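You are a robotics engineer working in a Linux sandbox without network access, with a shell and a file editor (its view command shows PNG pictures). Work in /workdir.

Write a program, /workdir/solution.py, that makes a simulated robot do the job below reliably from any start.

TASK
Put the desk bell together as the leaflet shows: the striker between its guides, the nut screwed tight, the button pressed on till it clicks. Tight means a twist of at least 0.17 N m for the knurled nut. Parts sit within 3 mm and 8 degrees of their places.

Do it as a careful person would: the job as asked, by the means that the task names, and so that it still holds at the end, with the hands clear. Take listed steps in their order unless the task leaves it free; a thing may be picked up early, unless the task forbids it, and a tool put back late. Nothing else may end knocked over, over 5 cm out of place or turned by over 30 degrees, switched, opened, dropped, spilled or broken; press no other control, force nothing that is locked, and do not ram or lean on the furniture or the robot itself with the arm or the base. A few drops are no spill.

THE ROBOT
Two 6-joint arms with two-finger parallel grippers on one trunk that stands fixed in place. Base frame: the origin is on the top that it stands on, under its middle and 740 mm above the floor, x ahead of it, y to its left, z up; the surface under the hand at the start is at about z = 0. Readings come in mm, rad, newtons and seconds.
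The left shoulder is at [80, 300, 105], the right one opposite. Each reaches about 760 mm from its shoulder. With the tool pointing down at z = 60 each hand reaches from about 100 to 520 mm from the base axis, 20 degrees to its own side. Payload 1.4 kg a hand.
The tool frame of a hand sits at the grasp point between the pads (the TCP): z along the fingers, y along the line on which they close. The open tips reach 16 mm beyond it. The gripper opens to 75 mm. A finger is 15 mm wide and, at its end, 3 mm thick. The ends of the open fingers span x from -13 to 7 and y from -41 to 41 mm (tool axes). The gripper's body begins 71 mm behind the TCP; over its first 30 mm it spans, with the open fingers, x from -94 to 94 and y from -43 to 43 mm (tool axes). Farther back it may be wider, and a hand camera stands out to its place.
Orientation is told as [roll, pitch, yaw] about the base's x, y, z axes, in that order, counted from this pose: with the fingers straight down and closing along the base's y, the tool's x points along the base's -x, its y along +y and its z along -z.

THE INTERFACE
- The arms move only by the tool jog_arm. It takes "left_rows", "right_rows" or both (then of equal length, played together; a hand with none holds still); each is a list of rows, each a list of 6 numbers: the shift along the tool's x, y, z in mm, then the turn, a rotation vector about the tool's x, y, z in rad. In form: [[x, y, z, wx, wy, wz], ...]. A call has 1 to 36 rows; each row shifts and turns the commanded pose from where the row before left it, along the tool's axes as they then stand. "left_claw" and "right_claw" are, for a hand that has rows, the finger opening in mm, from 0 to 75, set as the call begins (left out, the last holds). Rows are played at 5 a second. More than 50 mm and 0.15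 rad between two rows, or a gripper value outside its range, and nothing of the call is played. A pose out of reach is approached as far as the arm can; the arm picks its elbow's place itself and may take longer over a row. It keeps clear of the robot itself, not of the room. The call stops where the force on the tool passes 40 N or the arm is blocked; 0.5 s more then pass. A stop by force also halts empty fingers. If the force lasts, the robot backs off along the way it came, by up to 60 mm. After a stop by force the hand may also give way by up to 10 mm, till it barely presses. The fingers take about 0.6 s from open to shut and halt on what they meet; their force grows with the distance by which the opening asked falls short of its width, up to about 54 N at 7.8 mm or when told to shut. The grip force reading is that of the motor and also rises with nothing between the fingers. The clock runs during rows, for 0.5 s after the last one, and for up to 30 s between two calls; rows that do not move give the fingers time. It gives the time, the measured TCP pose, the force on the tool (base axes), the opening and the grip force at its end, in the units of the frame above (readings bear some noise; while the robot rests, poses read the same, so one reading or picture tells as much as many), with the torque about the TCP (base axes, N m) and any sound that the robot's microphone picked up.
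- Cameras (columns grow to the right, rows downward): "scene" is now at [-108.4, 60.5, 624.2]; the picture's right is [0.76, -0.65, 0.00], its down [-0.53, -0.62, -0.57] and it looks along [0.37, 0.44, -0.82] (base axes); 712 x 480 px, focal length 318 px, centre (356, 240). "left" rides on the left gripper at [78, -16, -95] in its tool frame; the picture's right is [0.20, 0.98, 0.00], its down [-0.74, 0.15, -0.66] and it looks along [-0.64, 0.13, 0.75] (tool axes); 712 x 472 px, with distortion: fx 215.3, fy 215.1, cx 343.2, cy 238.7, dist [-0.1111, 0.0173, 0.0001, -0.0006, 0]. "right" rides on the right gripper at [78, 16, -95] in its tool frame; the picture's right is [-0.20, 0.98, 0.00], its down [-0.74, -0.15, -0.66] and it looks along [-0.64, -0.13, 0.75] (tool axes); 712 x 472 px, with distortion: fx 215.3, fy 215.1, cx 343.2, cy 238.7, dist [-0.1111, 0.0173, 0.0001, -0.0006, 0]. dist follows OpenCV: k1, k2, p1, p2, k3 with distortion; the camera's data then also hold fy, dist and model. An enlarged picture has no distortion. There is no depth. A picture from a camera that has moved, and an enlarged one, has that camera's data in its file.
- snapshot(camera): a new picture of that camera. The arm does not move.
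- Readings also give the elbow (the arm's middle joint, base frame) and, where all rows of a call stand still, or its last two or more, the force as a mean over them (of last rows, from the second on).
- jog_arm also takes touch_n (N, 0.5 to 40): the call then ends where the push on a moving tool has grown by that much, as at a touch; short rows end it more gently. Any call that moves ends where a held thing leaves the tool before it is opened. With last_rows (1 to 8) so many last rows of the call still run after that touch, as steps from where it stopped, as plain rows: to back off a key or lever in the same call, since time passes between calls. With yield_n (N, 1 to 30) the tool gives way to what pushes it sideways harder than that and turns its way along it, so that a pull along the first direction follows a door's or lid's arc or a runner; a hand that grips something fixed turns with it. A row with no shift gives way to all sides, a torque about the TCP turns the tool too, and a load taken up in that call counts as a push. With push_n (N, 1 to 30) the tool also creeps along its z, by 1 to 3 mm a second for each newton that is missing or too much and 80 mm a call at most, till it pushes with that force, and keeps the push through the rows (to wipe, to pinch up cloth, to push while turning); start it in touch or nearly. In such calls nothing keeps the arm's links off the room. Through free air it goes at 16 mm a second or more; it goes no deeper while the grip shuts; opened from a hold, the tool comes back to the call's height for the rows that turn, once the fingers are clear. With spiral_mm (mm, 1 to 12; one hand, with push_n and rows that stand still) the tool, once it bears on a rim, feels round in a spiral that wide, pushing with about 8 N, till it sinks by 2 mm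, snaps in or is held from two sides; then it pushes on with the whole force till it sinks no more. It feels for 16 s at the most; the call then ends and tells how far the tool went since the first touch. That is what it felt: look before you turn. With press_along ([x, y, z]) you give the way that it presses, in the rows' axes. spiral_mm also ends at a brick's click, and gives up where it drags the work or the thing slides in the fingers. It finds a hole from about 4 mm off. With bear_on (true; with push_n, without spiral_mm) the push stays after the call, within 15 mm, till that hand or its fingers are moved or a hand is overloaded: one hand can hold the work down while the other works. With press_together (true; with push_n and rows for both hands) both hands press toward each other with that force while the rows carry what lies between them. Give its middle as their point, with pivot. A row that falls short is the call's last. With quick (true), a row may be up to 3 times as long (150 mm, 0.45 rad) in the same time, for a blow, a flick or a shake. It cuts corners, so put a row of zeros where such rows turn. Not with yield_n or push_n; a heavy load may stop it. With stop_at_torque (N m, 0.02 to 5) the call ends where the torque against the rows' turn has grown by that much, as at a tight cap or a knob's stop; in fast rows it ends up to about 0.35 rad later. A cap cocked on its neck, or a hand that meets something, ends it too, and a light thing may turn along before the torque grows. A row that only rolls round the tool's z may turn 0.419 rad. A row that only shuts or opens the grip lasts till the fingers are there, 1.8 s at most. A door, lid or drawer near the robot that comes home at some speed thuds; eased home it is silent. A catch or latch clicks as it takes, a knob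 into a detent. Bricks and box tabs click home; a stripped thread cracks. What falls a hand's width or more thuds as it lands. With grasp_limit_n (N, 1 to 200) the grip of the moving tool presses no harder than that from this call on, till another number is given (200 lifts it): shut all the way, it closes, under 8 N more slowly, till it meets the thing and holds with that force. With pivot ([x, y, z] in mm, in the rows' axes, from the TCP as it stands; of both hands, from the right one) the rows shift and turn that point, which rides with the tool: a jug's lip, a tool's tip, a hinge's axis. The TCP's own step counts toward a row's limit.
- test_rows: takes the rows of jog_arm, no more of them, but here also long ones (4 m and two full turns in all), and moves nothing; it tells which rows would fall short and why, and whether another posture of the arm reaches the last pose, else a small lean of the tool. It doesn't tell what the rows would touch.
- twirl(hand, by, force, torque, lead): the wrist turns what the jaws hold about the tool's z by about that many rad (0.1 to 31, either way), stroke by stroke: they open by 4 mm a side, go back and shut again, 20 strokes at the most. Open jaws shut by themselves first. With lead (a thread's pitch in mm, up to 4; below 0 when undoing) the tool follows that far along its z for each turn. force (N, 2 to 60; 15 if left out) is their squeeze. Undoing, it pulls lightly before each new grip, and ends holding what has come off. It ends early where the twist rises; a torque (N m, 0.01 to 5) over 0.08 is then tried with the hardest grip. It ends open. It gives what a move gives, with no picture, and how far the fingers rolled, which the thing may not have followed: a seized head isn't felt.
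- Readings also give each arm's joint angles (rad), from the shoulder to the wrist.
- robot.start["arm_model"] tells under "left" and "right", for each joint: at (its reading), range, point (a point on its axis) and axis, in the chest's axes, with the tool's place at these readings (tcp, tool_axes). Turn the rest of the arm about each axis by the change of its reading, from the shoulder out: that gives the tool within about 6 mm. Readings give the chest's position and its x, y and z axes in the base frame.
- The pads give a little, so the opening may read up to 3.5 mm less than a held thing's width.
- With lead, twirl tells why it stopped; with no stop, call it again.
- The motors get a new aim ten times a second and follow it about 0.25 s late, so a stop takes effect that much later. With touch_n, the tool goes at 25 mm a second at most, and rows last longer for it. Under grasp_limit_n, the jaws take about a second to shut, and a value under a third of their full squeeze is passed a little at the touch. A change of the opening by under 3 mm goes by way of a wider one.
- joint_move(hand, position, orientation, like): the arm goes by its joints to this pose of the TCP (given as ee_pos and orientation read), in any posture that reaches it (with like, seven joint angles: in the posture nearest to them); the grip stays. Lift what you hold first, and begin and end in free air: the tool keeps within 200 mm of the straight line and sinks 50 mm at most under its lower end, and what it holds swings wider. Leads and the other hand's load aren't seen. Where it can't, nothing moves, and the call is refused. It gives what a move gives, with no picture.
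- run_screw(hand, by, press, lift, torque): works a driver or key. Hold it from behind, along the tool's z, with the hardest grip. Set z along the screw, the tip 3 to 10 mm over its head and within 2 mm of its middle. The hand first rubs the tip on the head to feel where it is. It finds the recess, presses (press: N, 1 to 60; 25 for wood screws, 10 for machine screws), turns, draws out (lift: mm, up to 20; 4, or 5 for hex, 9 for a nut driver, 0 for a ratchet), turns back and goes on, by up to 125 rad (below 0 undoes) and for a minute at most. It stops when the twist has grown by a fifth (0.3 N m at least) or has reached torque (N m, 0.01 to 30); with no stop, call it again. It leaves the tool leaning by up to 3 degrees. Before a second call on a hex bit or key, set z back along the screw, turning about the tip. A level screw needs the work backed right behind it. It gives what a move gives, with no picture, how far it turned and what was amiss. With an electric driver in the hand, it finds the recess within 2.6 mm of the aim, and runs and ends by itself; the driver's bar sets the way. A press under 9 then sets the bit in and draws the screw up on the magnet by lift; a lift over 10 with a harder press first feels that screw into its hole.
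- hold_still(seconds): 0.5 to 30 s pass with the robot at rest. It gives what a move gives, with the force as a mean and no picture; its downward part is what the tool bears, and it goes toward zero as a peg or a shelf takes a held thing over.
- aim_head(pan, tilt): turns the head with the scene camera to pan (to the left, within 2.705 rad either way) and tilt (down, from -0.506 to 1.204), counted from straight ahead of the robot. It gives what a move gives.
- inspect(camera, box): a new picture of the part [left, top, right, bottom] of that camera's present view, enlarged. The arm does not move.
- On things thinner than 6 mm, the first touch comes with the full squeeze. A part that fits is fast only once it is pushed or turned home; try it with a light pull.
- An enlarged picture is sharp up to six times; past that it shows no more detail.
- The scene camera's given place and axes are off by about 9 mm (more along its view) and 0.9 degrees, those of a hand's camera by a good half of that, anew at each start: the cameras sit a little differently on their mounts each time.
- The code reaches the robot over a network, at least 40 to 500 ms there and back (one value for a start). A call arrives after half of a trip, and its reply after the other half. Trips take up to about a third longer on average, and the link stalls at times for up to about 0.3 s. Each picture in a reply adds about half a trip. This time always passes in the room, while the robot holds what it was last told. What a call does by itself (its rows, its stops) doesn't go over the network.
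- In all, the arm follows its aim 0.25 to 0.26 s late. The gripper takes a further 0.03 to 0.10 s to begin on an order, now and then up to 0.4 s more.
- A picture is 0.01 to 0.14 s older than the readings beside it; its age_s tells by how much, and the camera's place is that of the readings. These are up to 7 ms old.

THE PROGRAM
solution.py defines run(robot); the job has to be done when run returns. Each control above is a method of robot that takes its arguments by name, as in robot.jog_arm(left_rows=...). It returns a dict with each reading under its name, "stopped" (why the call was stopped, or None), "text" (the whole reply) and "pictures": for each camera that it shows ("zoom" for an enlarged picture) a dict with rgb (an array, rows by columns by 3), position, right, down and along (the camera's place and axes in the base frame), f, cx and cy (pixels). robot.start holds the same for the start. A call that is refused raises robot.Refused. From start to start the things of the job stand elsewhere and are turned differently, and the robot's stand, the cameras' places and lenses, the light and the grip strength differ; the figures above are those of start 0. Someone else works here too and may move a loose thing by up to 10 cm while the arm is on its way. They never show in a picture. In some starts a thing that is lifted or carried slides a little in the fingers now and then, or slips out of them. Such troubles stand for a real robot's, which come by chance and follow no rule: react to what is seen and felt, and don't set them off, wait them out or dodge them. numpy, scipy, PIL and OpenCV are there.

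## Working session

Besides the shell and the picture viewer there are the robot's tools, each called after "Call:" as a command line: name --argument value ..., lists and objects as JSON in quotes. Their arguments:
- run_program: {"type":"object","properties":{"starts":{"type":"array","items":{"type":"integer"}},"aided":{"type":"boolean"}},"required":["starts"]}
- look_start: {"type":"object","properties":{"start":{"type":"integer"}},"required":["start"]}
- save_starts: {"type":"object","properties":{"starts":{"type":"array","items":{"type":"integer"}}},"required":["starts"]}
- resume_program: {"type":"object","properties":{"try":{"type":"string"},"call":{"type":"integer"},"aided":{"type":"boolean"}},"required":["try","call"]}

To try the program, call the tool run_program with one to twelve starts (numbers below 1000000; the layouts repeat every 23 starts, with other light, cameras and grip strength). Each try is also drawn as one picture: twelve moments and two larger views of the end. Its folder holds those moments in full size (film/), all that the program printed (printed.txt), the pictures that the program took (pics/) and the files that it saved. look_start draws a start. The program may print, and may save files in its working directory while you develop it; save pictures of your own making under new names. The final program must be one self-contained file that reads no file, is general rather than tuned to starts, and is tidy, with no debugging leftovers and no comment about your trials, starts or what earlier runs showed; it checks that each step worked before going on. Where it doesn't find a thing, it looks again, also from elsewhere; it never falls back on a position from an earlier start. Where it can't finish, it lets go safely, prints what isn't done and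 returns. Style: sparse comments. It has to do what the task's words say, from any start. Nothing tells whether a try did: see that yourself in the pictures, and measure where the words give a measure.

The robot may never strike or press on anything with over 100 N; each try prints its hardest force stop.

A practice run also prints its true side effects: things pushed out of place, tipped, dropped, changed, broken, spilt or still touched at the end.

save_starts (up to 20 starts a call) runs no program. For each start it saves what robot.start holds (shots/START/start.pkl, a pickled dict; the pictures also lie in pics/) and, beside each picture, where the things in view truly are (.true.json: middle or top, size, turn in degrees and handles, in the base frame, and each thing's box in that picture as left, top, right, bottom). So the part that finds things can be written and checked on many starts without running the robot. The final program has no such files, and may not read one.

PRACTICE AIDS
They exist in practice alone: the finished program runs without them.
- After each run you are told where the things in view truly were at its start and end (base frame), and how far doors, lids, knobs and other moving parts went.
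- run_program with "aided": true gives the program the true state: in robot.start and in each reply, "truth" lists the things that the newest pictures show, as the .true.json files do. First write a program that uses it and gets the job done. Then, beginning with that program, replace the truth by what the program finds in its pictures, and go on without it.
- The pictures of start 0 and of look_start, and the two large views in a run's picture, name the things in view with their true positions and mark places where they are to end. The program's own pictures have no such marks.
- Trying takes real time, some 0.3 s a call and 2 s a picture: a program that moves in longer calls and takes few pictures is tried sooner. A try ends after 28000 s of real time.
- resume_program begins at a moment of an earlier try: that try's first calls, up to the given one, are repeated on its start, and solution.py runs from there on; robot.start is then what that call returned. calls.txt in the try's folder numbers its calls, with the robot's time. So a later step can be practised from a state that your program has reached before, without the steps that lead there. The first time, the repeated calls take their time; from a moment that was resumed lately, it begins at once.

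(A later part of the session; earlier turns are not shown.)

```bash
cd /workdir && cat src/e_plan.py src/f_eye.py
```

```text
PAD = np.array([(6.4, 15.8), (-5.5, 15.6), (-29.4, -15), (6.7, -15)])
HULL = np.array([(x, y, z) for x in (-94, -60, -25, 10) for y in (-45, 0, 45) for z in (-71, -101, -140)]
                + [(x, y, z) for x in (45, 72, 98) for y in (-38, 6) for z in (-74, -120)], float)
FINGER_BALLS = ((0, 0, 6, 12), (2, 10, -37, 13), (-34, 4, -24, 15), (-2, 17, -66, 16), (-59, -6, -72, 42))
CAMERA_BALLS = ((81, -21, -72, 10), (87, -17, -104, 19))
MAST = np.array([(0, 0, 0), (-165.0, 0, 600)])
TILTS = (0, 0.12, 0.25, 0.38, 0.5, 0.62, 0.72, -0.15, -0.3, -0.42, -0.55, -0.7)


def in_hand(tilt, tips):
    """The pose, in the tool's frame, of an upright thing with the lowest fingertip that high on it.
    Its x points to the camera's side, to which the hand leans by tilt."""
    up, out = np.array([-np.sin(tilt), 0, -np.cos(tilt)]), np.array([np.cos(tilt), 0, -np.sin(tilt)])
    h, o = PAD @ up[::2], PAD @ out[::2]
    h, low = h - h.min() - 3, h.min()
    cuts = [o[i] + (o[i - 1] - o[i]) * h[i] / (h[i] - h[i - 1]) for i in range(4) if h[i] * h[i - 1] < 0]
    return pose(np.c_[out, np.cross(up, out), up], out * np.mean(cuts) + up * (low - tips))


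class Grip:
    """A way to hold a part: its pose in the tool's frame, its width there, and whether it can go on the bell so."""

    def __init__(self, part, tilt, turn=0.0, handle=None, roll=0.0):
        x, y, self.width, tips = handle or (0, 0, 2 * part.radius, part.tips)
        self.part, self.tilt, self.opening, self.thin = part, tilt, min(75, self.width + 16), tips == 0
        tips = max(tips, abs(roll) * self.opening / 2 - part.rest)
        self.point = np.array([x, y, tips + 3])
        self.pose = in_hand(tilt, tips) @ turned(upright(yaw=turn) @ upright([-x, -y, 0]), [roll, 0, 0], UP * (tips + 3))
        self.level = Grip(part, tilt, turn, handle) if roll else self
        self.cost = 3 * abs(tilt) + 0.5 * abs(np.sin(turn)) + 0.3 * bool(handle) + 15 * abs(roll)
        self.fits = not handle or -18 * np.cos(turn) - 36 * max(tilt, 0) > 13.2

    def restated(self):
        """The same hold, told for the upright part."""
        grip = copy.copy(self)
        if self.part is not self.part.whole:
            grip.part, grip.pose, grip.point = self.part.whole, self.pose @ self.part.pose, apply(inv(self.part.pose), self.point)
            grip.level = grip
        return grip

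    def pads(self):
        return np.array([(x, s * self.width / 2, z) for x, z in PAD for s in (-1, 1)])

    def height(self, T, level=0.0):
        """How far the tool can sink from T before the fingers meet the table or the part meets that level."""
        rim = outline(self.part.solids, apply(inv(self.pose), [0, 1e3, 0]))[0]
        return min(apply(T, self.pads())[:, 2].min(), apply(T @ self.pose, rim)[:, 2].min() - level)


def grips(part):
    """All ways to hold a part, the best first."""
    ways = list(itertools.product(TILTS, (0, -0.2, 0.2) if part in (STRIKER, SPACER, NUT, BUTTON) else (0,)))
    if part is STRIKER:
        found = [Grip(part, t, a) for t in TILTS for a in (0, -0.2, 0.2, -0.4, 0.4) if t < 0.4 or abs(a) < 0.3]
        found += [Grip(part, t, PI) for t in TILTS if t > -0.2]
        found += [Grip(part, t, PI + a, (HAMMER[0], 0, 11, 7.2), roll) for t, roll in ways for a in np.arange(-10, 10) * 0.31]
    else:
        found = [Grip(part, t, a, roll=roll) for t, roll in ways for a in ((0,) if part.round else (0, PI))]
        found += [Grip(part, t, a, handle) for t in TILTS for a in (-PI / 2, PI / 2) for handle in part.handles]
    return sorted(found, key=lambda grip: grip.cost)


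def to_segment(P, a, b):
    s = np.clip((P - a) @ (b - a) / ((b - a) @ (b - a)), 0, 1)
    return np.linalg.norm(P - a - np.outer(s, b - a), axis=1)


def backed(T, W, rise):
    """A tool pose drawn back from a thing at W: along the fingers from the table, straight up from a peg or the bell."""
    return shifted(T, rise * (T[:3, 2] / T[2, 2] if W[2, 3] < 4 else UP))


class Room:
    """What stands where, and the ways for the hand between it."""

    def __init__(self, arm):
        self.arm, self.chain = arm, arm.chain
        self.places, self.built, self.strays, self.leaflet, self.tried = {}, {}, set(), None, []

    def to_leaflet(self, P):
        if self.leaflet is None:
            return np.full(len(P), 1e3)
        x, y, z = apply(inv(self.leaflet), P).T
        return np.max([abs(x) - 210, z * 0.5 - y * 0.866 - 84, y - 97, z - 265], 0)

    def clearance(self, links, opening):
        """About how far, in mm, the hand is from where the robot would hold it off its own body."""
        T, _, joints = self.chain.frames(links - self.arm.body.x[:6])
        balls = np.r_[[(x, s * (opening / 2 + y), z, r) for s in (-1, 1) for x, y, z, r in FINGER_BALLS], CAMERA_BALLS]
        P, base = apply(T, balls[:, :3]), np.r_[self.chain.base, 44]
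        gaps = [to_segment(P, base - [0, 71, 0], base + [0, 71, 0]) - 39, np.linalg.norm(P - joints[1], axis=1) - 44,
                to_segment(P, joints[1], joints[2]) - 27, to_segment(P, *MAST) - 65]
        return (gaps - balls[:, 3]).min()

    def gap(self, links, opening, skip=(), load=()):
        """The least room, in mm, round the hand and what it carries."""
        T, _, joints = self.chain.frames(links)
        tips = [(x, s * (opening / 2 + y), z) for s in (-1, 1) for x, y, z in
                ((6, 2, 16), (-6, 2, 16), (7, 6, -5), (-22, 6, -5), (7, 14, -30), (-20, 14, -30), (-42, 8, -30), (7, 18, -52), (-58, 10, -52))]
        hull = apply(T, HULL)
        P = np.r_[hull, apply(T, [*tips, *load])]
        base = np.r_[self.chain.base, 0]
        gaps = [hull[:, 2] - 8, self.to_leaflet(P) - 15, self.to_leaflet(joints[2:]) - 60,
                to_segment(np.r_[P, joints[3:]], *MAST) - 55, np.linalg.norm(joints[3:, :2], axis=1) - 78,
                to_segment(P, base, base + 100 * UP) - 34, to_segment(P, joints[1], joints[2]) - 22,
                (abs(P - base) - [36, 100, 6]).max(1)]
        bell = [(42, 6), (39, 13), (24, 19), (8, POST_TOP)] + [(part.reach, part.height + z) for part, z in self.built.items()]
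        margin = 1 if any(part.whole in self.strays for part in skip) else 5
        for part, W in self.places.items():
            if part not in skip:
                d = np.linalg.norm(P[:, :2] - W[:2, 3], axis=1)
                for radius, top in bell if part is FOOT else [(part.reach, part.height)]:
                    gaps.append(np.maximum(d - radius, P[:, 2] - W[2, 3] - top) - margin)
        return min(g.min() for g in gaps)

    def stances(self, W, grip, rise, turning, side=0.0):
        """Tool poses for a grip on a thing at W from which it can rise that far, as (cost, pose, clearance), the best first."""
        found, back = [], inv(grip.pose)
        for a in np.arange(-16, 16) * PI / 16 if turning else [0]:
            T = W @ upright(yaw=a) @ back
            links = self.chain.rough(T)
            if self.arm.slack(links) > 0:
                high = self.chain.rough(backed(T, W, rise))
                slack = min(self.arm.slack(links), self.arm.slack(high))
                clearance = slack > 0 and min(self.clearance(q, grip.opening) for q in (links, high))
                if slack > 0 and clearance > -3:
                    cost = 0.4 * abs(abs(links[5]) - side) + 8 * max(0.12 - slack, 0) + 1.5 * max(0.75 - links[2], 0)
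                    cost += 2 * sum(abs(T - B)[:3, :3].max() < 0.3 and abs(T - B).max() < 25 for B in self.tried)
                    found.append((cost + 0.25 * max(16 - clearance, 0), T, clearance))
        return sorted(found, key=lambda c: c[0])

    def stance(self, W, grip, rise, turning, side=0.0, skip=()):
        best = None
        for cost, T, clearance in self.stances(W, grip, rise, turning, side):
            if best and cost > best[0]:
                break
            path = [self.chain.rough(backed(T, W, z * rise)) for z in (1, 0.5, 0, 0.5, 1)]
            gap = min(self.gap(q, grip.opening, skip) for q in path[:3:2])
            cost += 0.05 * max(20 - gap, 0)
            if gap > 0 and (not best or cost < best[0]) and (clearance > 12 or self.arm.allows(path)):
                best = cost, T
        return best

    def free(self, links, skip=(), load=()):
        return self.gap(links, self.arm.width, skip, load) > 12 and self.clearance(links, self.arm.width) > 15

    def raised(self, T, rise, out=0):
        """True joint angles for the pose lifted and taken up to out mm toward the middle of the arm's reach, leaning as the arm needs."""
        away, tip = self.chain.outward(T[:3, 3]), apply(T, TIP)
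        shift = rise * UP + away * np.clip(290 - self.chain.polar(tip)[0], -out, out)
        for lean in np.arange(0, 1.0, 0.08):
            links = self.chain.rough(shifted(turned(T, np.cross(away, UP) * lean, tip), shift))
            if self.arm.slack(links) > -0.02:
                return links

    def way(self, B, load):
        """A path from here to the tool pose B: up, across and down."""
        def room(path):
            return np.min([(self.gap(q, arm.width, load=load), self.clearance(q, arm.width)) for q in path], 0)

        arm, best = self.arm, (14, None)
        A, a, b = arm.tool, arm.links, self.chain.solve(B)
        low = [apply(T, [TIP, *load])[:, 2].min() for T in (A, B)]
        wanted = np.minimum(room([a, b]) - 1, [6, 14])
        for inward, height, out in itertools.product((0, 1), (80, 110, 150, 200), (0, 40, 80, 130)):
            high = [self.raised(T, max(height - z, 0), out) if z < height - 3 or out else q for T, z, q in zip((A, B), low, (a, b))]
            if any(q is None for q in high):
                continue
            if inward:
                high = [high[0], drawn_in(high[0]), drawn_in(high[1]), high[1]]
            across = np.concatenate([np.linspace(p, q, 2 + int(abs(q - p).max() / 0.07)) for p, q in zip(high, high[1:])])
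            dip = min(apply(self.chain.fk(q), [TIP, *load])[:, 2].min() for q in across)
            legs = [p + (q - p) * s for p, q in ((a, high[0]), (b, high[-1])) for s in (0.33, 0.67)]
            short = max(*(wanted - room(across)), *(wanted - room(legs) - [6, 0]), 72 - dip)
            if short < best[0]:
                best = short, [a, *high, b]
            if short <= 0:
                break
        if not best[1]:
            raise Again('no clear way for the arm')
        return [q for p, r in zip(best[1], best[1][1:]) if abs(r - p).max() > 0.003 for q in arm.swing(p, r)] or [b]


def corners(part, margin):
    ring = np.array([(np.cos(a), np.sin(a), 0) for a in np.arange(8) * PI / 4]) * (part.reach + margin)
    return np.r_[ring, ring * (0.5 if part is FOOT else 1) + UP * (part.height + margin / 2)]


def by_hammer(view, T):
    """The striker's pose, given its ring's, turned to where the picture shows its hammer."""
    yaws = np.arange(48) * PI / 24
    hammer = outline(STRIKER.solids[1:], inv(T)[:3, 3])
    scores = view.score(*hammer, np.array([T @ upright(rot(a * UP) @ HAMMER - HAMMER) for a in yaws]), 2)
    return T @ upright(yaw=yaws[scores.argmax()])


class Eye:
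    """Close looks with the hand's camera: at a part where it stands, at the bell, at what the hand holds."""

    def __init__(self, robot):
        self.robot, self.arm = robot, Arm(robot)
        self.body, self.chain, self.room = self.arm.body, self.arm.chain, Room(self.arm)
        self.places, self.built, self.strays = self.room.places, self.room.built, self.room.strays
        self.unsure, self.traces, self.bias, self.taken = set(), {}, np.zeros(3), {}
        self.gauged, self.done, self.blanks, self.axis = False, [], [], UP
        self.grip, self.looks, self.clear = None, 0, 0.0
        self.yaws, self.votes = np.arange(360) * PI / 180, np.zeros(360)

    @property
    def held(self):
        return self.grip and self.grip.part

    @property
    def hold(self):
        return self.grip.pose

    def load(self):
        """Points round what the hand holds, in the tool's frame."""
        return apply(self.hold, np.r_[corners(self.held, 0), [np.zeros(3)]]) if self.held else np.zeros((0, 3))

    def spread(self, opening):
        if not self.held and abs(opening - self.arm.width) > 1.5:
            self.arm.grip(opening, 2)

    def travel(self, T):
        if self.arm.adrift:
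            self.arm.rest()
        if not self.arm.follow(self.room.way(T, self.load())) and np.linalg.norm((self.arm.tool - T)[:3, 3]) > 8:
            raise Again('the arm was stopped on its way')

    def in_the_way(self):
        tool = inv(self.body.mount)
        return [(fingers(self.arm.width), tool)] + ([(self.held.solids, tool @ self.hold)] if self.held else [])

    def stack(self, without=None):
        """The bell so far; its loose parts lie off its axis and give no edges."""
        solids = list(FOOT.solids)
        for part, height in self.built.items():
            if part is not without:
                solids += [tube(NUT.radius, 9.6, 5.13, height)] if part is NUT and NUT in self.done else [Screen(s, height) for s in part.solids]
        return solids

    def on_bell(self, height, yaw=0.0):
        return self.places[FOOT] @ upright(UP * height, yaw)

    def gauge_fingers(self):
        T = inv(self.body.mount)
        view = self.arm.picture(apply(T, [(x, y, z) for x, z in ((0, 28), (15, -40), (-35, -15)) for y in (-60, 60)]))
        solids = fingers(self.arm.width, -0.15)
        T, share = view.find(solids, at_depths(T, TIP, np.arange(0.79, 1.22, 0.015)), 16, best=6, lean=0.006, spin=0.006, reaches=(10, 6, 4, 3, 2, 2))
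        self.note('fingers', view, [(solids, T)], share, (inv(T) @ inv(self.body.seat))[:3, 3])
        if share < 0.55:
            raise Again('the fingers are not to be made out')
        self.body.seat, self.gauged = inv(T), True

    def frame(self, part, doubt):
        points = corners(part, doubt + 4)
        if part is FOOT and PLUNGER in self.built:
            points = np.r_[points, corners(BUTTON, doubt + 4) + UP * BUTTON.seat]
        points = apply(inv(self.arm.camera) @ self.places[part], points)
        if self.held:
            points = np.r_[points, apply(inv(self.body.mount) @ self.hold, corners(self.held, 4))]
        return self.arm.picture(points)

    def sight(self, part, doubt=3.0, view=None):
        """Looks for a part within doubt mm of where it should be, and corrects its place and the arm's model."""
        view, arm, body = view or self.frame(part, doubt), self.arm, self.body
        W, hiding, first = self.places[part], self.in_the_way(), not body.sightings
        T = inv(arm.camera) @ W
        spread = 0.01 + 0.6 * doubt / np.linalg.norm(T[:3, 3]) + 0.08 * first
        scales = 1 + 0.022 * np.arange(-round(spread / 0.022), round(spread / 0.022) + 1)
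        turns = [0] if part.round or doubt < 5 else np.arange(-2, 3) * 2.4 / part.reach
        guesses = [G for a in turns for G in at_depths(T @ upright(yaw=a), part.middle, scales)]
        solids = self.stack() if part is FOOT else part.showing
        stray = part.whole in self.strays
        lean = 0.1 if first else 0.02 if part in (FOOT, PLUNGER) or stray else 0.004
        T, share = view.find(solids, guesses, doubt, hiding, lean=lean, spin=1e-3 if part.round else 0.1,
                             reaches=(12, 8, 5, 3, 2, 2) if first else (6, 4, 3, 2, 2))
        point = POST_TOP * UP if part is FOOT else part.middle * UP
        seen = apply(T, point)
        ok = share > 0.4
        if ok:
            facts = arm.q, arm.aim, seen, point[2], 0.003 if part is FOOT else 0.008 if part is part.whole else 0.02, T[:3, 2] if part is FOOT else None
            ok = body.thing is part and body.learn(*facts)
            if not ok:
                p = apply(arm.camera, seen) - point
                raised = stray and p[2] > 4
                body.expect(part, np.r_[p[:2], p[2] if raised else 0 if stray or part is FOOT else W[2, 3]], 50, 2 if raised else 0.2)
                ok = body.learn(*facts)
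            if not ok and part is FOOT and share > 0.65:
                body.unsettle()
                ok = body.learn(*facts)
        if ok:
            self.places[part] = upright(body.x[27:], yaw_of(W if part.round else arm.camera @ T))
            if part in self.unsure:
                self.correct(part, (self.places[part] - W)[:3, 3] * [1, 1, 0])
            if part is FOOT and not self.built:
                self.vote(view, T, np.linalg.norm((self.places[part] - W)[:2, 3]) > 8)
        else:
            body.thing = None
        self.note(part.name, view, [(solids + ([GUIDES] if part is FOOT else []), T @ upright(yaw=yaw_of(self.places[part]) - yaw_of(arm.camera @ T)), hiding)], share, ok,
                  self.places[part][:3, 3], np.degrees(yaw_of(self.places[part])), 'moved', (self.places[part] - W)[:3, 3], 'sur', getattr(body, 'surprise', 0),
                  'scale', np.linalg.norm(apply(inv(arm.camera), self.places[part][:3, 3] + point)) / np.linalg.norm(seen))
        return ok

    def correct(self, part, shift):
        """What was seen only from afar is off in the same way as this part was."""
        self.unsure.remove(part)
        self.bias += shift
        for other in self.unsure & set(self.places):
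            self.places[other] = shifted(self.places[other], shift)
        if self.room.leaflet is not None:
            self.room.leaflet = shifted(self.room.leaflet, shift)

    def vote(self, view, T, anew):
        """Adds this picture's evidence for the guides' direction."""
        T = T @ upright(yaw=-yaw_of(self.arm.camera @ T))
        votes = view.score(GUIDES.P, GUIDES.D, np.array([T @ upright(yaw=a) for a in self.yaws]), 1)
        self.votes = self.votes * (not anew) + votes - np.median(votes)
        k = self.votes.argmax()
        a, b, c = self.votes[[k - 1, k, (k + 1) % 360]]
        self.places[FOOT] = upright(self.places[FOOT][:3, 3], self.yaws[k] + 0.5 * (a - c) / (a - 2 * b + c) * PI / 180)

    def vantage(self, p, part, height, yaw, lean):
        """A tool pose with the fingertips that high from which the camera sees a part at p well, or None."""
        height += max(self.held.tips, 0) + 10 if self.held else 0
        R = (upright(yaw=self.chain.polar(p)[1] + PI + yaw) @ inv(in_hand(lean, 0)))[:3, :3]
        T = pose(R, np.r_[p[:2], height] - R @ TIP - 0.3 * (height - 50) * unit(R[:, 0] * [1, 1, 0]))
        for out in (0, 25, 50):
            links = self.room.raised(T, 0, out)
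            if links is not None and self.room.free(links, [part], self.load()):
                return self.chain.fk(links)

    def between_pads(self, hold):
        """The nearest pose that the shut pads leave to a part."""
        point, axis = apply(hold, self.grip.point), hold[:3, 2]
        return shifted(turned(hold, np.cross(axis, unit(axis * [1, 0, 1])), point), [0, -point[1], 0])

    def fit_in_hand(self, view, wide):
        """The held part's pose in a picture and the share of its outline seen; a wide fit allows for its having slid and swung."""
        part, tool, point = self.held, inv(self.body.mount), self.grip.point
        hiding, holds = self.in_the_way()[:1], [self.hold, self.between_pads(self.hold)]
        if FOOT in self.places:
            hiding.append((self.stack(), inv(self.arm.camera) @ self.places[FOOT]))
        guesses = [G for H in holds for G in at_depths(tool @ H, point, (0.98, 1, 1.02))]
        if wide:
            guesses += [tool @ shifted(turned(holds[1], [0, a, 0], apply(holds[1], point)), [x, 0, z])
                        for a in np.arange(-4, 5) * 0.13 for x in (-5, 0, 5) for z in (-10, -5, 0, 5, 10)]
        freedom = dict(hiding=hiding, lean=0.02 + 0.06 * wide, spin=1e-3 if part.round else 0.05)
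        fits = [view.refine(part.solids, T, **freedom) for T in view.seek(part.solids, guesses, 2.5 + wide, hiding, 3 + 5 * wide)]
        fits += [view.refine(part.solids, tool @ H, reaches=(3, 2, 2), **freedom) for H in holds]
        fits = [fit for fit in fits if abs(apply(self.body.mount @ fit[0], point)[1]) < 1.3] or [(tool @ self.hold, 0.0)]
        if not part.round:
            for T in (max(fits, key=lambda fit: fit[1])[0], tool @ self.hold):
                fits.append(view.refine(part.solids, view.swivel(part.solids, T, point), **freedom))
        was = apply(tool @ self.hold, point)
        return max(fits, key=lambda fit: fit[1] - 0.008 * min(np.linalg.norm(apply(fit[0], point) - was), 10))

    def look_in_hand(self, view=None, wide=False):
        """Corrects the held part's pose in the hand, looking closer and wider where it seems to have slid."""
        part, tool, point, own = self.held, inv(self.body.mount), self.grip.point, view is None
        view = view or self.arm.picture(apply(tool @ self.hold, corners(part, 18 if wide else 6.5)))
        T, share = self.fit_in_hand(view, wide)
        D = inv(tool @ self.hold) @ T
        was, now = apply(tool @ self.hold, point), apply(T, point)
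        scale = np.linalg.norm(was) / np.linalg.norm(now)
        self.note('held ' + part.name + ' wide' * wide, view, [(part.solids, T, self.in_the_way()[:1])], share, 'd', apply(D, point) - point, np.degrees(rotvec(D[:3, :3])), 'y', apply(self.body.mount @ T, point)[1], 'scale', scale)
        slid = np.linalg.norm(now * scale - was) > 0.8 or np.linalg.norm(rotvec(D[:3, :3])) > 0.035
        if not wide and (share < max(0.45, 0.78 * self.clear) or slid and not own):
            return self.look_in_hand(wide=own)
        if share < 0.35:
            return False
        self.looks, self.clear = 1 if slid else min(self.looks + 1, 3), max(self.clear, share)
        self.grip.pose = self.body.mount @ at_depths(T, point, [scale ** (self.looks / (self.looks + 1)) if not wide else 1])[0]
        return True

    def look_on_bell(self, part, view, heights):
        """How high a part sits on the post and how it is turned against the guides; None where it isn't seen there."""
        F = inv(self.arm.camera) @ self.places[FOOT]
        hiding = self.in_the_way() + [(self.stack(part), F)]
        guesses, stray = [F @ upright(UP * z) for z in heights], part in self.strays
        if stray and part is STRIKER:
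            guesses = [by_hammer(view, view.find(part.solids[:1], guesses, 1.5, hiding)[0])]
        T, share = view.find(part.solids, guesses, 1.5, hiding, lean=0.02 + 0.05 * stray, spin=1e-3 if part.round else 0.05)
        eye, mark = inv(F)[:3, 3], part.middle * UP if part is not STRIKER else 4 * UP
        ray = apply(inv(F) @ T, mark) - eye
        nearest = eye - ray * (eye[:2] @ ray[:2]) / (ray[:2] @ ray[:2])
        self.note('on bell ' + part.name, view, [(part.solids, T, hiding)], share, nearest - mark, (inv(F) @ T)[:3, 3], np.degrees(rotvec((inv(F) @ T)[:3, :3])))
        if share > 0.35 + 0.2 * stray and np.linalg.norm(nearest[:2]) < 2 and np.linalg.norm((inv(F) @ T)[:2, 3]) < 4:
            return nearest[2] - mark[2], yaw_of(inv(F) @ T)
```

```bash
cd /workdir && cat src/g_scout.py src/z_dev.py src/t9.py src/t14.py
```

```text
def grounded(C, T, point, height):
    """The upright pose of a thing seen at T from the camera at C, put where its point is that high."""
    eye, W = C[:3, 3], upright(yaw=yaw_of(C @ T))
    ray = apply(C @ T, point) - eye
    return shifted(W, eye + ray * (height - eye[2]) / ray[2] - apply(W, point))


class Scout(Eye):
    """Finds things on the table: with the head's camera first, then with the hand's."""

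    def station(self, azimuth, radius, yaw=0.0):
        """A tool pose high over the table, leaning outward."""
        out = np.array([np.cos(azimuth), np.sin(azimuth), 0])
        return pose(rot(0.3 * np.cross(out, UP)) @ rot(UP * (azimuth + yaw)) @ DOWN, np.r_[self.chain.base, 200] + radius * out)

    def head_picture(self):
        self.arm.take(self.robot.aim_head(pan=0.55, tilt=0.95))
        return self.robot.snapshot(camera='scene')['pictures']['scene']

    def find_leaflet(self, picture):
        view, C = View(picture), camera_pose(picture)
        spots = np.array([(x, y, 0.0) for x in range(0, 900, 18) for y in range(-550, 900, 18) if 280 < np.hypot(x, y) < 950])
        poses, found = np.tile(np.eye(4), (len(spots), 1, 1)), []
        poses[:, :3, 3] = spots
        for turn in np.arange(-3.1, 0, 0.05):
            poses[:, :3, :3] = Rot.from_rotvec(np.outer(np.arctan2(spots[:, 1], spots[:, 0]) + turn, UP)).as_matrix()
            seen = inv(C) @ poses
            scores = view.score(LEAFLET[0].P, LEAFLET[0].D, seen, 3)
            found += [(scores[i], seen[i]) for i in np.argsort(-scores)[:2]]
        T, share = view.find(LEAFLET, [T for _, T in sorted(found, key=lambda c: -c[0])[:16]], 0, lean=0.015, spin=0.05)
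        self.note('leaflet', view, [(LEAFLET, T)], share, grounded(C, T, LEAFLET_EDGE, 0)[:2, 3])
        if share > 0.45:
            self.room.leaflet = shifted(grounded(C, T, LEAFLET_EDGE, 0), self.bias)

    def hidden(self, eye, p):
        return self.room.to_leaflet(np.linspace(eye, p, 60)).min() < 0

    def tiles(self, camera, lens, C, step, zoom, far):
        """Enlarged pictures of the table within the arm's reach, each with the points of a grid that it is taken for."""
        grid = np.array([(x, y, 0.0) for x in range(-130, 650, step) for y in range(-420, 460, step) if np.hypot(x, y) < 660])
        grid[:, :2] += self.chain.base
        X, size = apply(inv(C), grid), np.array(lens['rgb'].shape[1::-1])
        u, distance = through(lens, X), np.linalg.norm(X, axis=1)
        half = step / 2 + max(15, min(part.radius for part in self.missing()),
                              *(part.reach for part in self.missing() if part.whole in self.strays))
        box = np.array([(x, y, z) for x in (-half, half) for y in (-half, half) for z in (0, 55)])
        keep = (distance < far) & (X[:, 2] > 0.5 * distance) & ((u > 0) & (u < size)).all(1)
        keep &= [not all(self.hidden(C[:3, 3], p + corner) for corner in box[::2]) for p in grid]
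        grid, tile = grid[keep], (u[keep] * zoom / size).astype(int) @ [1, 100]
        for points in (grid[tile == k] for k in np.unique(tile)):
            yield self.arm.picture(apply(inv(C), (points[:, None] + box).reshape(-1, 3)), camera, lens), points

    def spot(self, part, view, C, points, span, least=0.55):
        """Places near these points where the picture shows the part's outline and colour, as (share, part, pose)."""
        solids = self.stack() if part is FOOT else [SOCKET] + part.showing if part is PLUNGER else part.solids
        back, level = inv(C), part.rest + part.middle[2]
        stray, lying = part.whole in self.strays, not part.round and part is not STRIKER
        yaws = np.arange(0, 2 * PI, 5 / part.reach) if lying else [0]
        guesses = [back @ upright(p + UP * part.rest, yaw) for p in points for yaw in yaws]
        for T in view.seek(solids[:1] if part is STRIKER else solids, guesses, span, best=5, k=2, least=0.08):
            T = back @ grounded(C, T, part.middle, level)
            if part is STRIKER:
                T = by_hammer(view, T)
            elif lying:
                T = view.seek(solids, [T @ upright(yaw=a * yaws[1] / 3) for a in range(-3, 4)], 4, best=1, k=2)[0]
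            T, share = view.refine(solids, T, lean=0.02, spin=1e-3 if part.round else 0.1, reaches=(4, 3, 2, 2))
            W, u = grounded(C, T, part.middle, level), view.draw(solids, T)[1]
            whole = len(u) > 0.9 * len(outline(solids, inv(T)[:3, 3])[0])
            size = np.linalg.norm((W - C)[:3, 3]) / np.linalg.norm(T[:3, 3])
            if stray and share > least and whole: self.note('match', view, [(solids, T)], NAME[id(part)], share, W[:3, 3], whole, size, np.array(view.colours(u)))
            if share > least and whole and abs(size - 0.98) < 0.08 + 0.04 * stray and not self.hidden(C[:3, 3], W[:3, 3]):
                share -= 0 if has_colour(part, *view.colours(u)) else 0.13 if stray else 1
                if share > least and sum(np.linalg.norm(W[:2, 3] - p[:2]) < 12 for p in self.blanks) < 2:
                    yield share, part, W

    def scan(self, camera, lens, C, step, zoom, far, bias):
        """Enters the missing parts that this camera sees."""
        found = []
        for view, points in self.tiles(camera, lens, C, step, zoom, far) if self.missing() else ():
            found += [match for part in self.missing() for match in self.spot(part, view, C, points, 0.7 * step)]
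        for share, part, W in sorted(found, key=lambda c: -c[0]):
            W = shifted(W, bias)
            if not self.found(part.whole) and all(np.linalg.norm((W - V)[:2, 3]) > self.berth(part, other) for other, V in self.places.items()):
                self.places[part] = W
                self.unsure.add(part)
                self.note('found', None, None, camera, NAME[id(part)], share, W[:3, 3], np.degrees(yaw_of(W)))

    def berth(self, part, other):
        """How near to another thing's axis a part can be."""
        if part.whole not in self.strays:
            return other.radius + part.radius
        return 3 + (other.radius if other is not FOOT else GONG.radius if GONG in self.built else 9)

    def found(self, part):
        return next((form for form in self.places if form.whole is part), None)

    def missing(self):
        """The parts without a place, in each way that they may stand or lie."""
        forms = []
        for part in [FOOT] + ORDER:
            if not self.found(part) and part not in self.built and not (self.held and self.held.whole is part):
                forms += [part] * (PEGS.get(part) not in self.places) + FALLS.get(part, []) * (part in self.strays)
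        return forms

    def search_with_head(self):
        if self.room.leaflet is None:
            self.find_leaflet(self.head_picture())
        for azimuth, radius in ((-self.arm.links[0], 230), (1.75, 230), (1.75, 340)):
            self.travel(self.station(azimuth, radius))
        picture = self.head_picture()
        self.find_leaflet(picture)
        self.scan('scene', picture, camera_pose(picture), 70, 7, 1200, self.bias)

    def search_with_hand(self, wanted):
        for azimuth, yaw in ((-0.2, 1.57), (0.6, 1.57), (-1.2, 1.57), (1.2, -1.57), (0.0, -1.57), (-0.7, 0.0), (0.4, 0.0)):
            if all(map(self.found, wanted)):
                break
            T = self.station(azimuth, 200, yaw)
            self.spread(5)
            if self.room.free(self.chain.solve(T), load=self.load()):
                self.travel(T)
                self.scan('left', self.arm.lens, self.arm.camera, 40, 4, 420, np.zeros(3))

    def search_round(self, part, p):
        for yaw, lean in ((0, 0.1), (1.3, 0.1), (-1.3, 0.1), (0, -0.3), (0, 0.5)):
            self.spread(5)
            T = self.vantage(p, part, 125, yaw, lean)
            if T is not None:
                self.travel(T)
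                self.scan('left', self.arm.lens, self.arm.camera, 40, 4, 330, np.zeros(3))
            if self.found(part):
                break

    def locate(self, part):
        """The part as it stands or lies. It is looked for where it last was, then everywhere, then as a fallen one."""
        if not self.found(part) and part in self.traces:
            self.search_round(part, self.traces[part])
        if not self.found(part):
            self.search_with_head()
            self.search_with_hand([part])
        if not self.found(part) and part in FALLS and part not in self.strays:
            self.strays.add(part)
            return self.locate(part)
        if not self.found(part):
            raise Failed(f'the {part.name} is not to be found')
        return self.found(part)


import pickle, time, base64, zlib, traceback
np.set_printoptions(precision=2, suppress=True, linewidth=200)
COUNT, LOG = [0], []
_print = print
def print(*a):
    with open('log.txt', 'a') as f: _print(*a, file=f)
    if str(a[0]).startswith(('DONE', 'FAILED', 'Error')): _print(*a)
class Counting:
    def __init__(self, robot, calls=0):
        self._r, self.calls, self.zooms, self.start, self.Refused = robot, calls, 0, robot.start, robot.Refused
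    def __getattr__(self, name):
        f = getattr(self._r, name)
        def g(*a, **k):
            r = f(*a, **k)
            self.calls += 1
            if r.get('heard') or r.get('stopped'): print('%6.1f' % r.get('time', 0), 'SOUND/STOP', name, r.get('heard'), r.get('stopped'))
            if name in ('jog_arm', 'joint_move'):
                odd = [l for l in r['text'].split('\n') if l.strip() and not re.match(r'(time|left_|right_|chest|head pan|heard|left joints allow)', l)]
                if odd: print('%6.1f' % r.get('time', 0), 'TEXT', name, odd)
            if name == 'inspect':
                r['pictures']['zoom']['n'] = self.zooms
                self.zooms += 1
            return r
        return g
_init = View.__init__
def _vinit(self, pic):
    _init(self, pic); self.n = pic.get('n')
View.__init__ = _vinit
def _note(self, tag, view, items, *facts):
    if view is not None:
        COUNT[0] += 1
        im = (255 * np.clip(view.rgb / 255. * 1.3, 0, 1) ** 0.7).astype(np.uint8)
        for it in items:
            P, u, n = view.draw(it[0], it[1], it[2] if len(it) > 2 else ())
            for x in u: im[int(round(x[1])), int(round(x[0]))] = (0, 255, 0)
        cv2.imwrite('o%03d_%s.jpg' % (COUNT[0], tag.replace(' ', '_')), im[..., ::-1], [cv2.IMWRITE_JPEG_QUALITY, 88])
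        LOG.append(dict(id=COUNT[0], tag=tag, n=view.n, T=items[0][1] if items else None, camera=self.arm.camera, mount=self.body.mount, width=self.arm.width, hold=self.grip and self.hold,
                        held=self.held and NAME[id(self.held)], places={NAME[id(p)]: W for p, W in self.places.items()}, built=[p.name for p in self.built], q=self.arm.q, aim=self.arm.aim))
        pickle.dump(LOG, open('fits.pkl', 'wb'))
        tag = '[%d] %s' % (COUNT[0], tag)
    print('%6.1f' % self.arm.reply['time'], tag, *[('%.3f' % f if isinstance(f, float) else str(f).replace('\n', '')) for f in facts])
Job.note = _note
BY = {p.name: p for p in [FOOT] + ORDER + list(PEGS.values())}
BY.update({p.name + str(i): f for p in FALLS for i, f in enumerate(FALLS[p])})
BY['nutover'] = UPTURNED_NUT
NAME = {id(p): k for k, p in BY.items()}
class _P(pickle.Pickler):
    def persistent_id(self, o):
        if isinstance(o, Part): return NAME[id(o)]
        if isinstance(o, Counting): return 'ROBOT'
        if isinstance(o, np.ndarray) and o.ndim == 3 and o.dtype == np.uint8: return str(o.shape)
class _U(pickle.Unpickler):
    def persistent_load(self, k):
        return self.robot if k == 'ROBOT' else BY[k] if k in BY else np.zeros(eval(k), np.uint8)
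    def find_class(self, m, n):
        return globals()[n] if n in ('Job', 'Arm', 'Body', 'Chain', 'Room', 'Grip', 'Again') else super().find_class(m, n)
def _mark(job, name):
    import io, sys, types
    mod = sys.modules.get(Job.__module__)
    if mod is None or getattr(mod, 'Job', None) is not Job:
        mod = types.ModuleType('sol'); sys.modules['sol'] = mod
        for c in (Job, Arm, Body, Chain, Room, Grip, Again): c.__module__ = 'sol'; setattr(mod, c.__name__, c)
    f = io.BytesIO(); _P(f).dump((job.robot.calls, job))
    open('cp_%s.txt' % name, 'w').write(base64.b64encode(zlib.compress(f.getvalue())).decode())
    print('checkpoint', name, 'after call', job.robot.calls)
Job.mark = _mark
def restore(robot, text):
    import io
    u = _U(io.BytesIO(zlib.decompress(base64.b64decode(text)))); u.robot = Counting(robot)
    u.robot.calls, job = u.load()
    if not hasattr(job, 'traces'):
        job.traces, job.strays = {}, set()
        job.room.built, job.room.strays, job.room.tried = job.built, job.strays, []
    job.body.__dict__.setdefault('prior', Body(job.chain, job.body.seat).prior)
    job.__dict__.setdefault('blanks', []); job.__dict__.setdefault('axis', UP)
    return job
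def run(robot):
    job = restore(robot, CP) if 'CP' in globals() else Job(Counting(robot))
    try:
        job.work()
        print('DONE')
    except (Failed, robot.Refused) as why:
        print('FAILED', why)
    except Exception:
        print('Error', traceback.format_exc())
    job.leave()
def drop(job, mode, rng):
    arm, part = job.arm, job.held
    if mode == 'post' or mode == 'on':
        stance = job.bell_stance(job.grip)
        turn = yaw_of(inv(job.places[FOOT]) @ stance[1] @ job.hold)
        job.travel(job.over(max(job.meeting(part) - part.entry, POST_TOP) + 11, turn))
        job.look_at_work(8)
        if mode == 'on':
            job.thread(part, turn + (rng.uniform(-0.8, 0.8) if part is STRIKER else 0) * 0)
            if part is STRIKER: job.move(job.over(44, turn + rng.choice([-1, 1]) * rng.uniform(0.2, 0.6)))
        else:
            a = rng.uniform(0, 7)
            job.move(shifted(job.over(job.meeting(part) - part.entry + 6, turn), rng.uniform(2, 6) * np.array([np.cos(a), np.sin(a), 0])))
    else:
        p = [s for s in job.free_spots(part) if s[0] > 230 and s[1] > 100][rng.integers(0, 15)] if mode != 'board' else (job.taken.get(WASHER, None) if WASHER in job.taken else job.places[WASHER][:3, 3]) * 0.6 + 0.4 * (job.taken[PLUNGER] if PLUNGER in job.taken else job.places[PLUNGER][:3, 3])
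        for _ in range(600):
            lean = {'air': rng.uniform(0.6, 1.2), 'flat': 0.1, 'board': rng.uniform(0, 1), 'head': rng.uniform(1.2, 1.7)}[mode]
            a = rng.uniform(0, 7)
            T = pose(rot(lean * np.array([np.cos(a), np.sin(a), 0])) @ rot(UP * rng.uniform(0, 7)), np.r_[p[:2], 80 if mode != 'head' else 100]) @ inv(job.hold)
            q = job.chain.rough(T)
            if arm.slack(q) > 0.12 and job.room.free(q, load=job.load()) and job.room.clearance(q, 30) > 50: break
        job.travel(T)
    PLAN[part.name].pop(0)
    print('DROP', part.name, mode, (arm.tool @ job.hold)[:3, 3])
    arm.grip(job.grip.width + 25, 4)
    arm.grip(0, 8)
    r = job.robot.snapshot(camera='scene')
    for t in (r.get('truth') or {}).get('things', []) if isinstance(r.get('truth'), dict) else r.get('truth') or []:
        if part.name in t['name']: print('TRUTH', t['name'], t.get('centre'), t.get('size'), t.get('yaw'))
    raise Again('dropped')
def run(robot):
    job = restore(robot, CP) if 'CP' in globals() else Job(Counting(robot))
    plan = PLAN if 'PLAN' in globals() else None
    rng = np.random.default_rng(SEED if 'SEED' in globals() else int(abs(robot.start['left_ee_pos'][0]) * 10))
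    _scan, _put, _attempt = Job.scan, Job.put_on, Job.attempt
    def scan(self, *a):
        t = time.time(); _scan(self, *a); print('scan took', round(time.time() - t, 1))
    def put_on(self, part):
        if self.held is part and plan.get(part.name) and (self.bell_stance(self.grip) or plan[part.name][0] not in ('post', 'on')):
            drop(self, plan[part.name][0], rng)
        _put(self, part)
    t0 = time.time()
    def attempt(self, step, *args):
        if time.time() - t0 > globals().get('LIMIT', 900) and step.__name__ == 'fit': raise Failed('out of real time')
        return _attempt(self, step, *args)
    Job.attempt = attempt
    def persist(self, step, *args):
        if not any(self.attempt(step, *args) for _ in range(14)): raise Failed(self.why)
    Job.scan, Job.put_on, Job.persist = scan, put_on, persist
    if 'UPTO' in globals():
        _mark = Job.mark
        def mark(self, name):
            _mark(self, name)
            if name == 'before' + UPTO: raise Failed('as planned')
        Job.mark = mark
    try:
        job.work()
        print('DONE')
    except (Failed, robot.Refused) as why:
        print('FAILED', why)
    except Exception:
        print('Error', traceback.format_exc())
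    job.leave()
```

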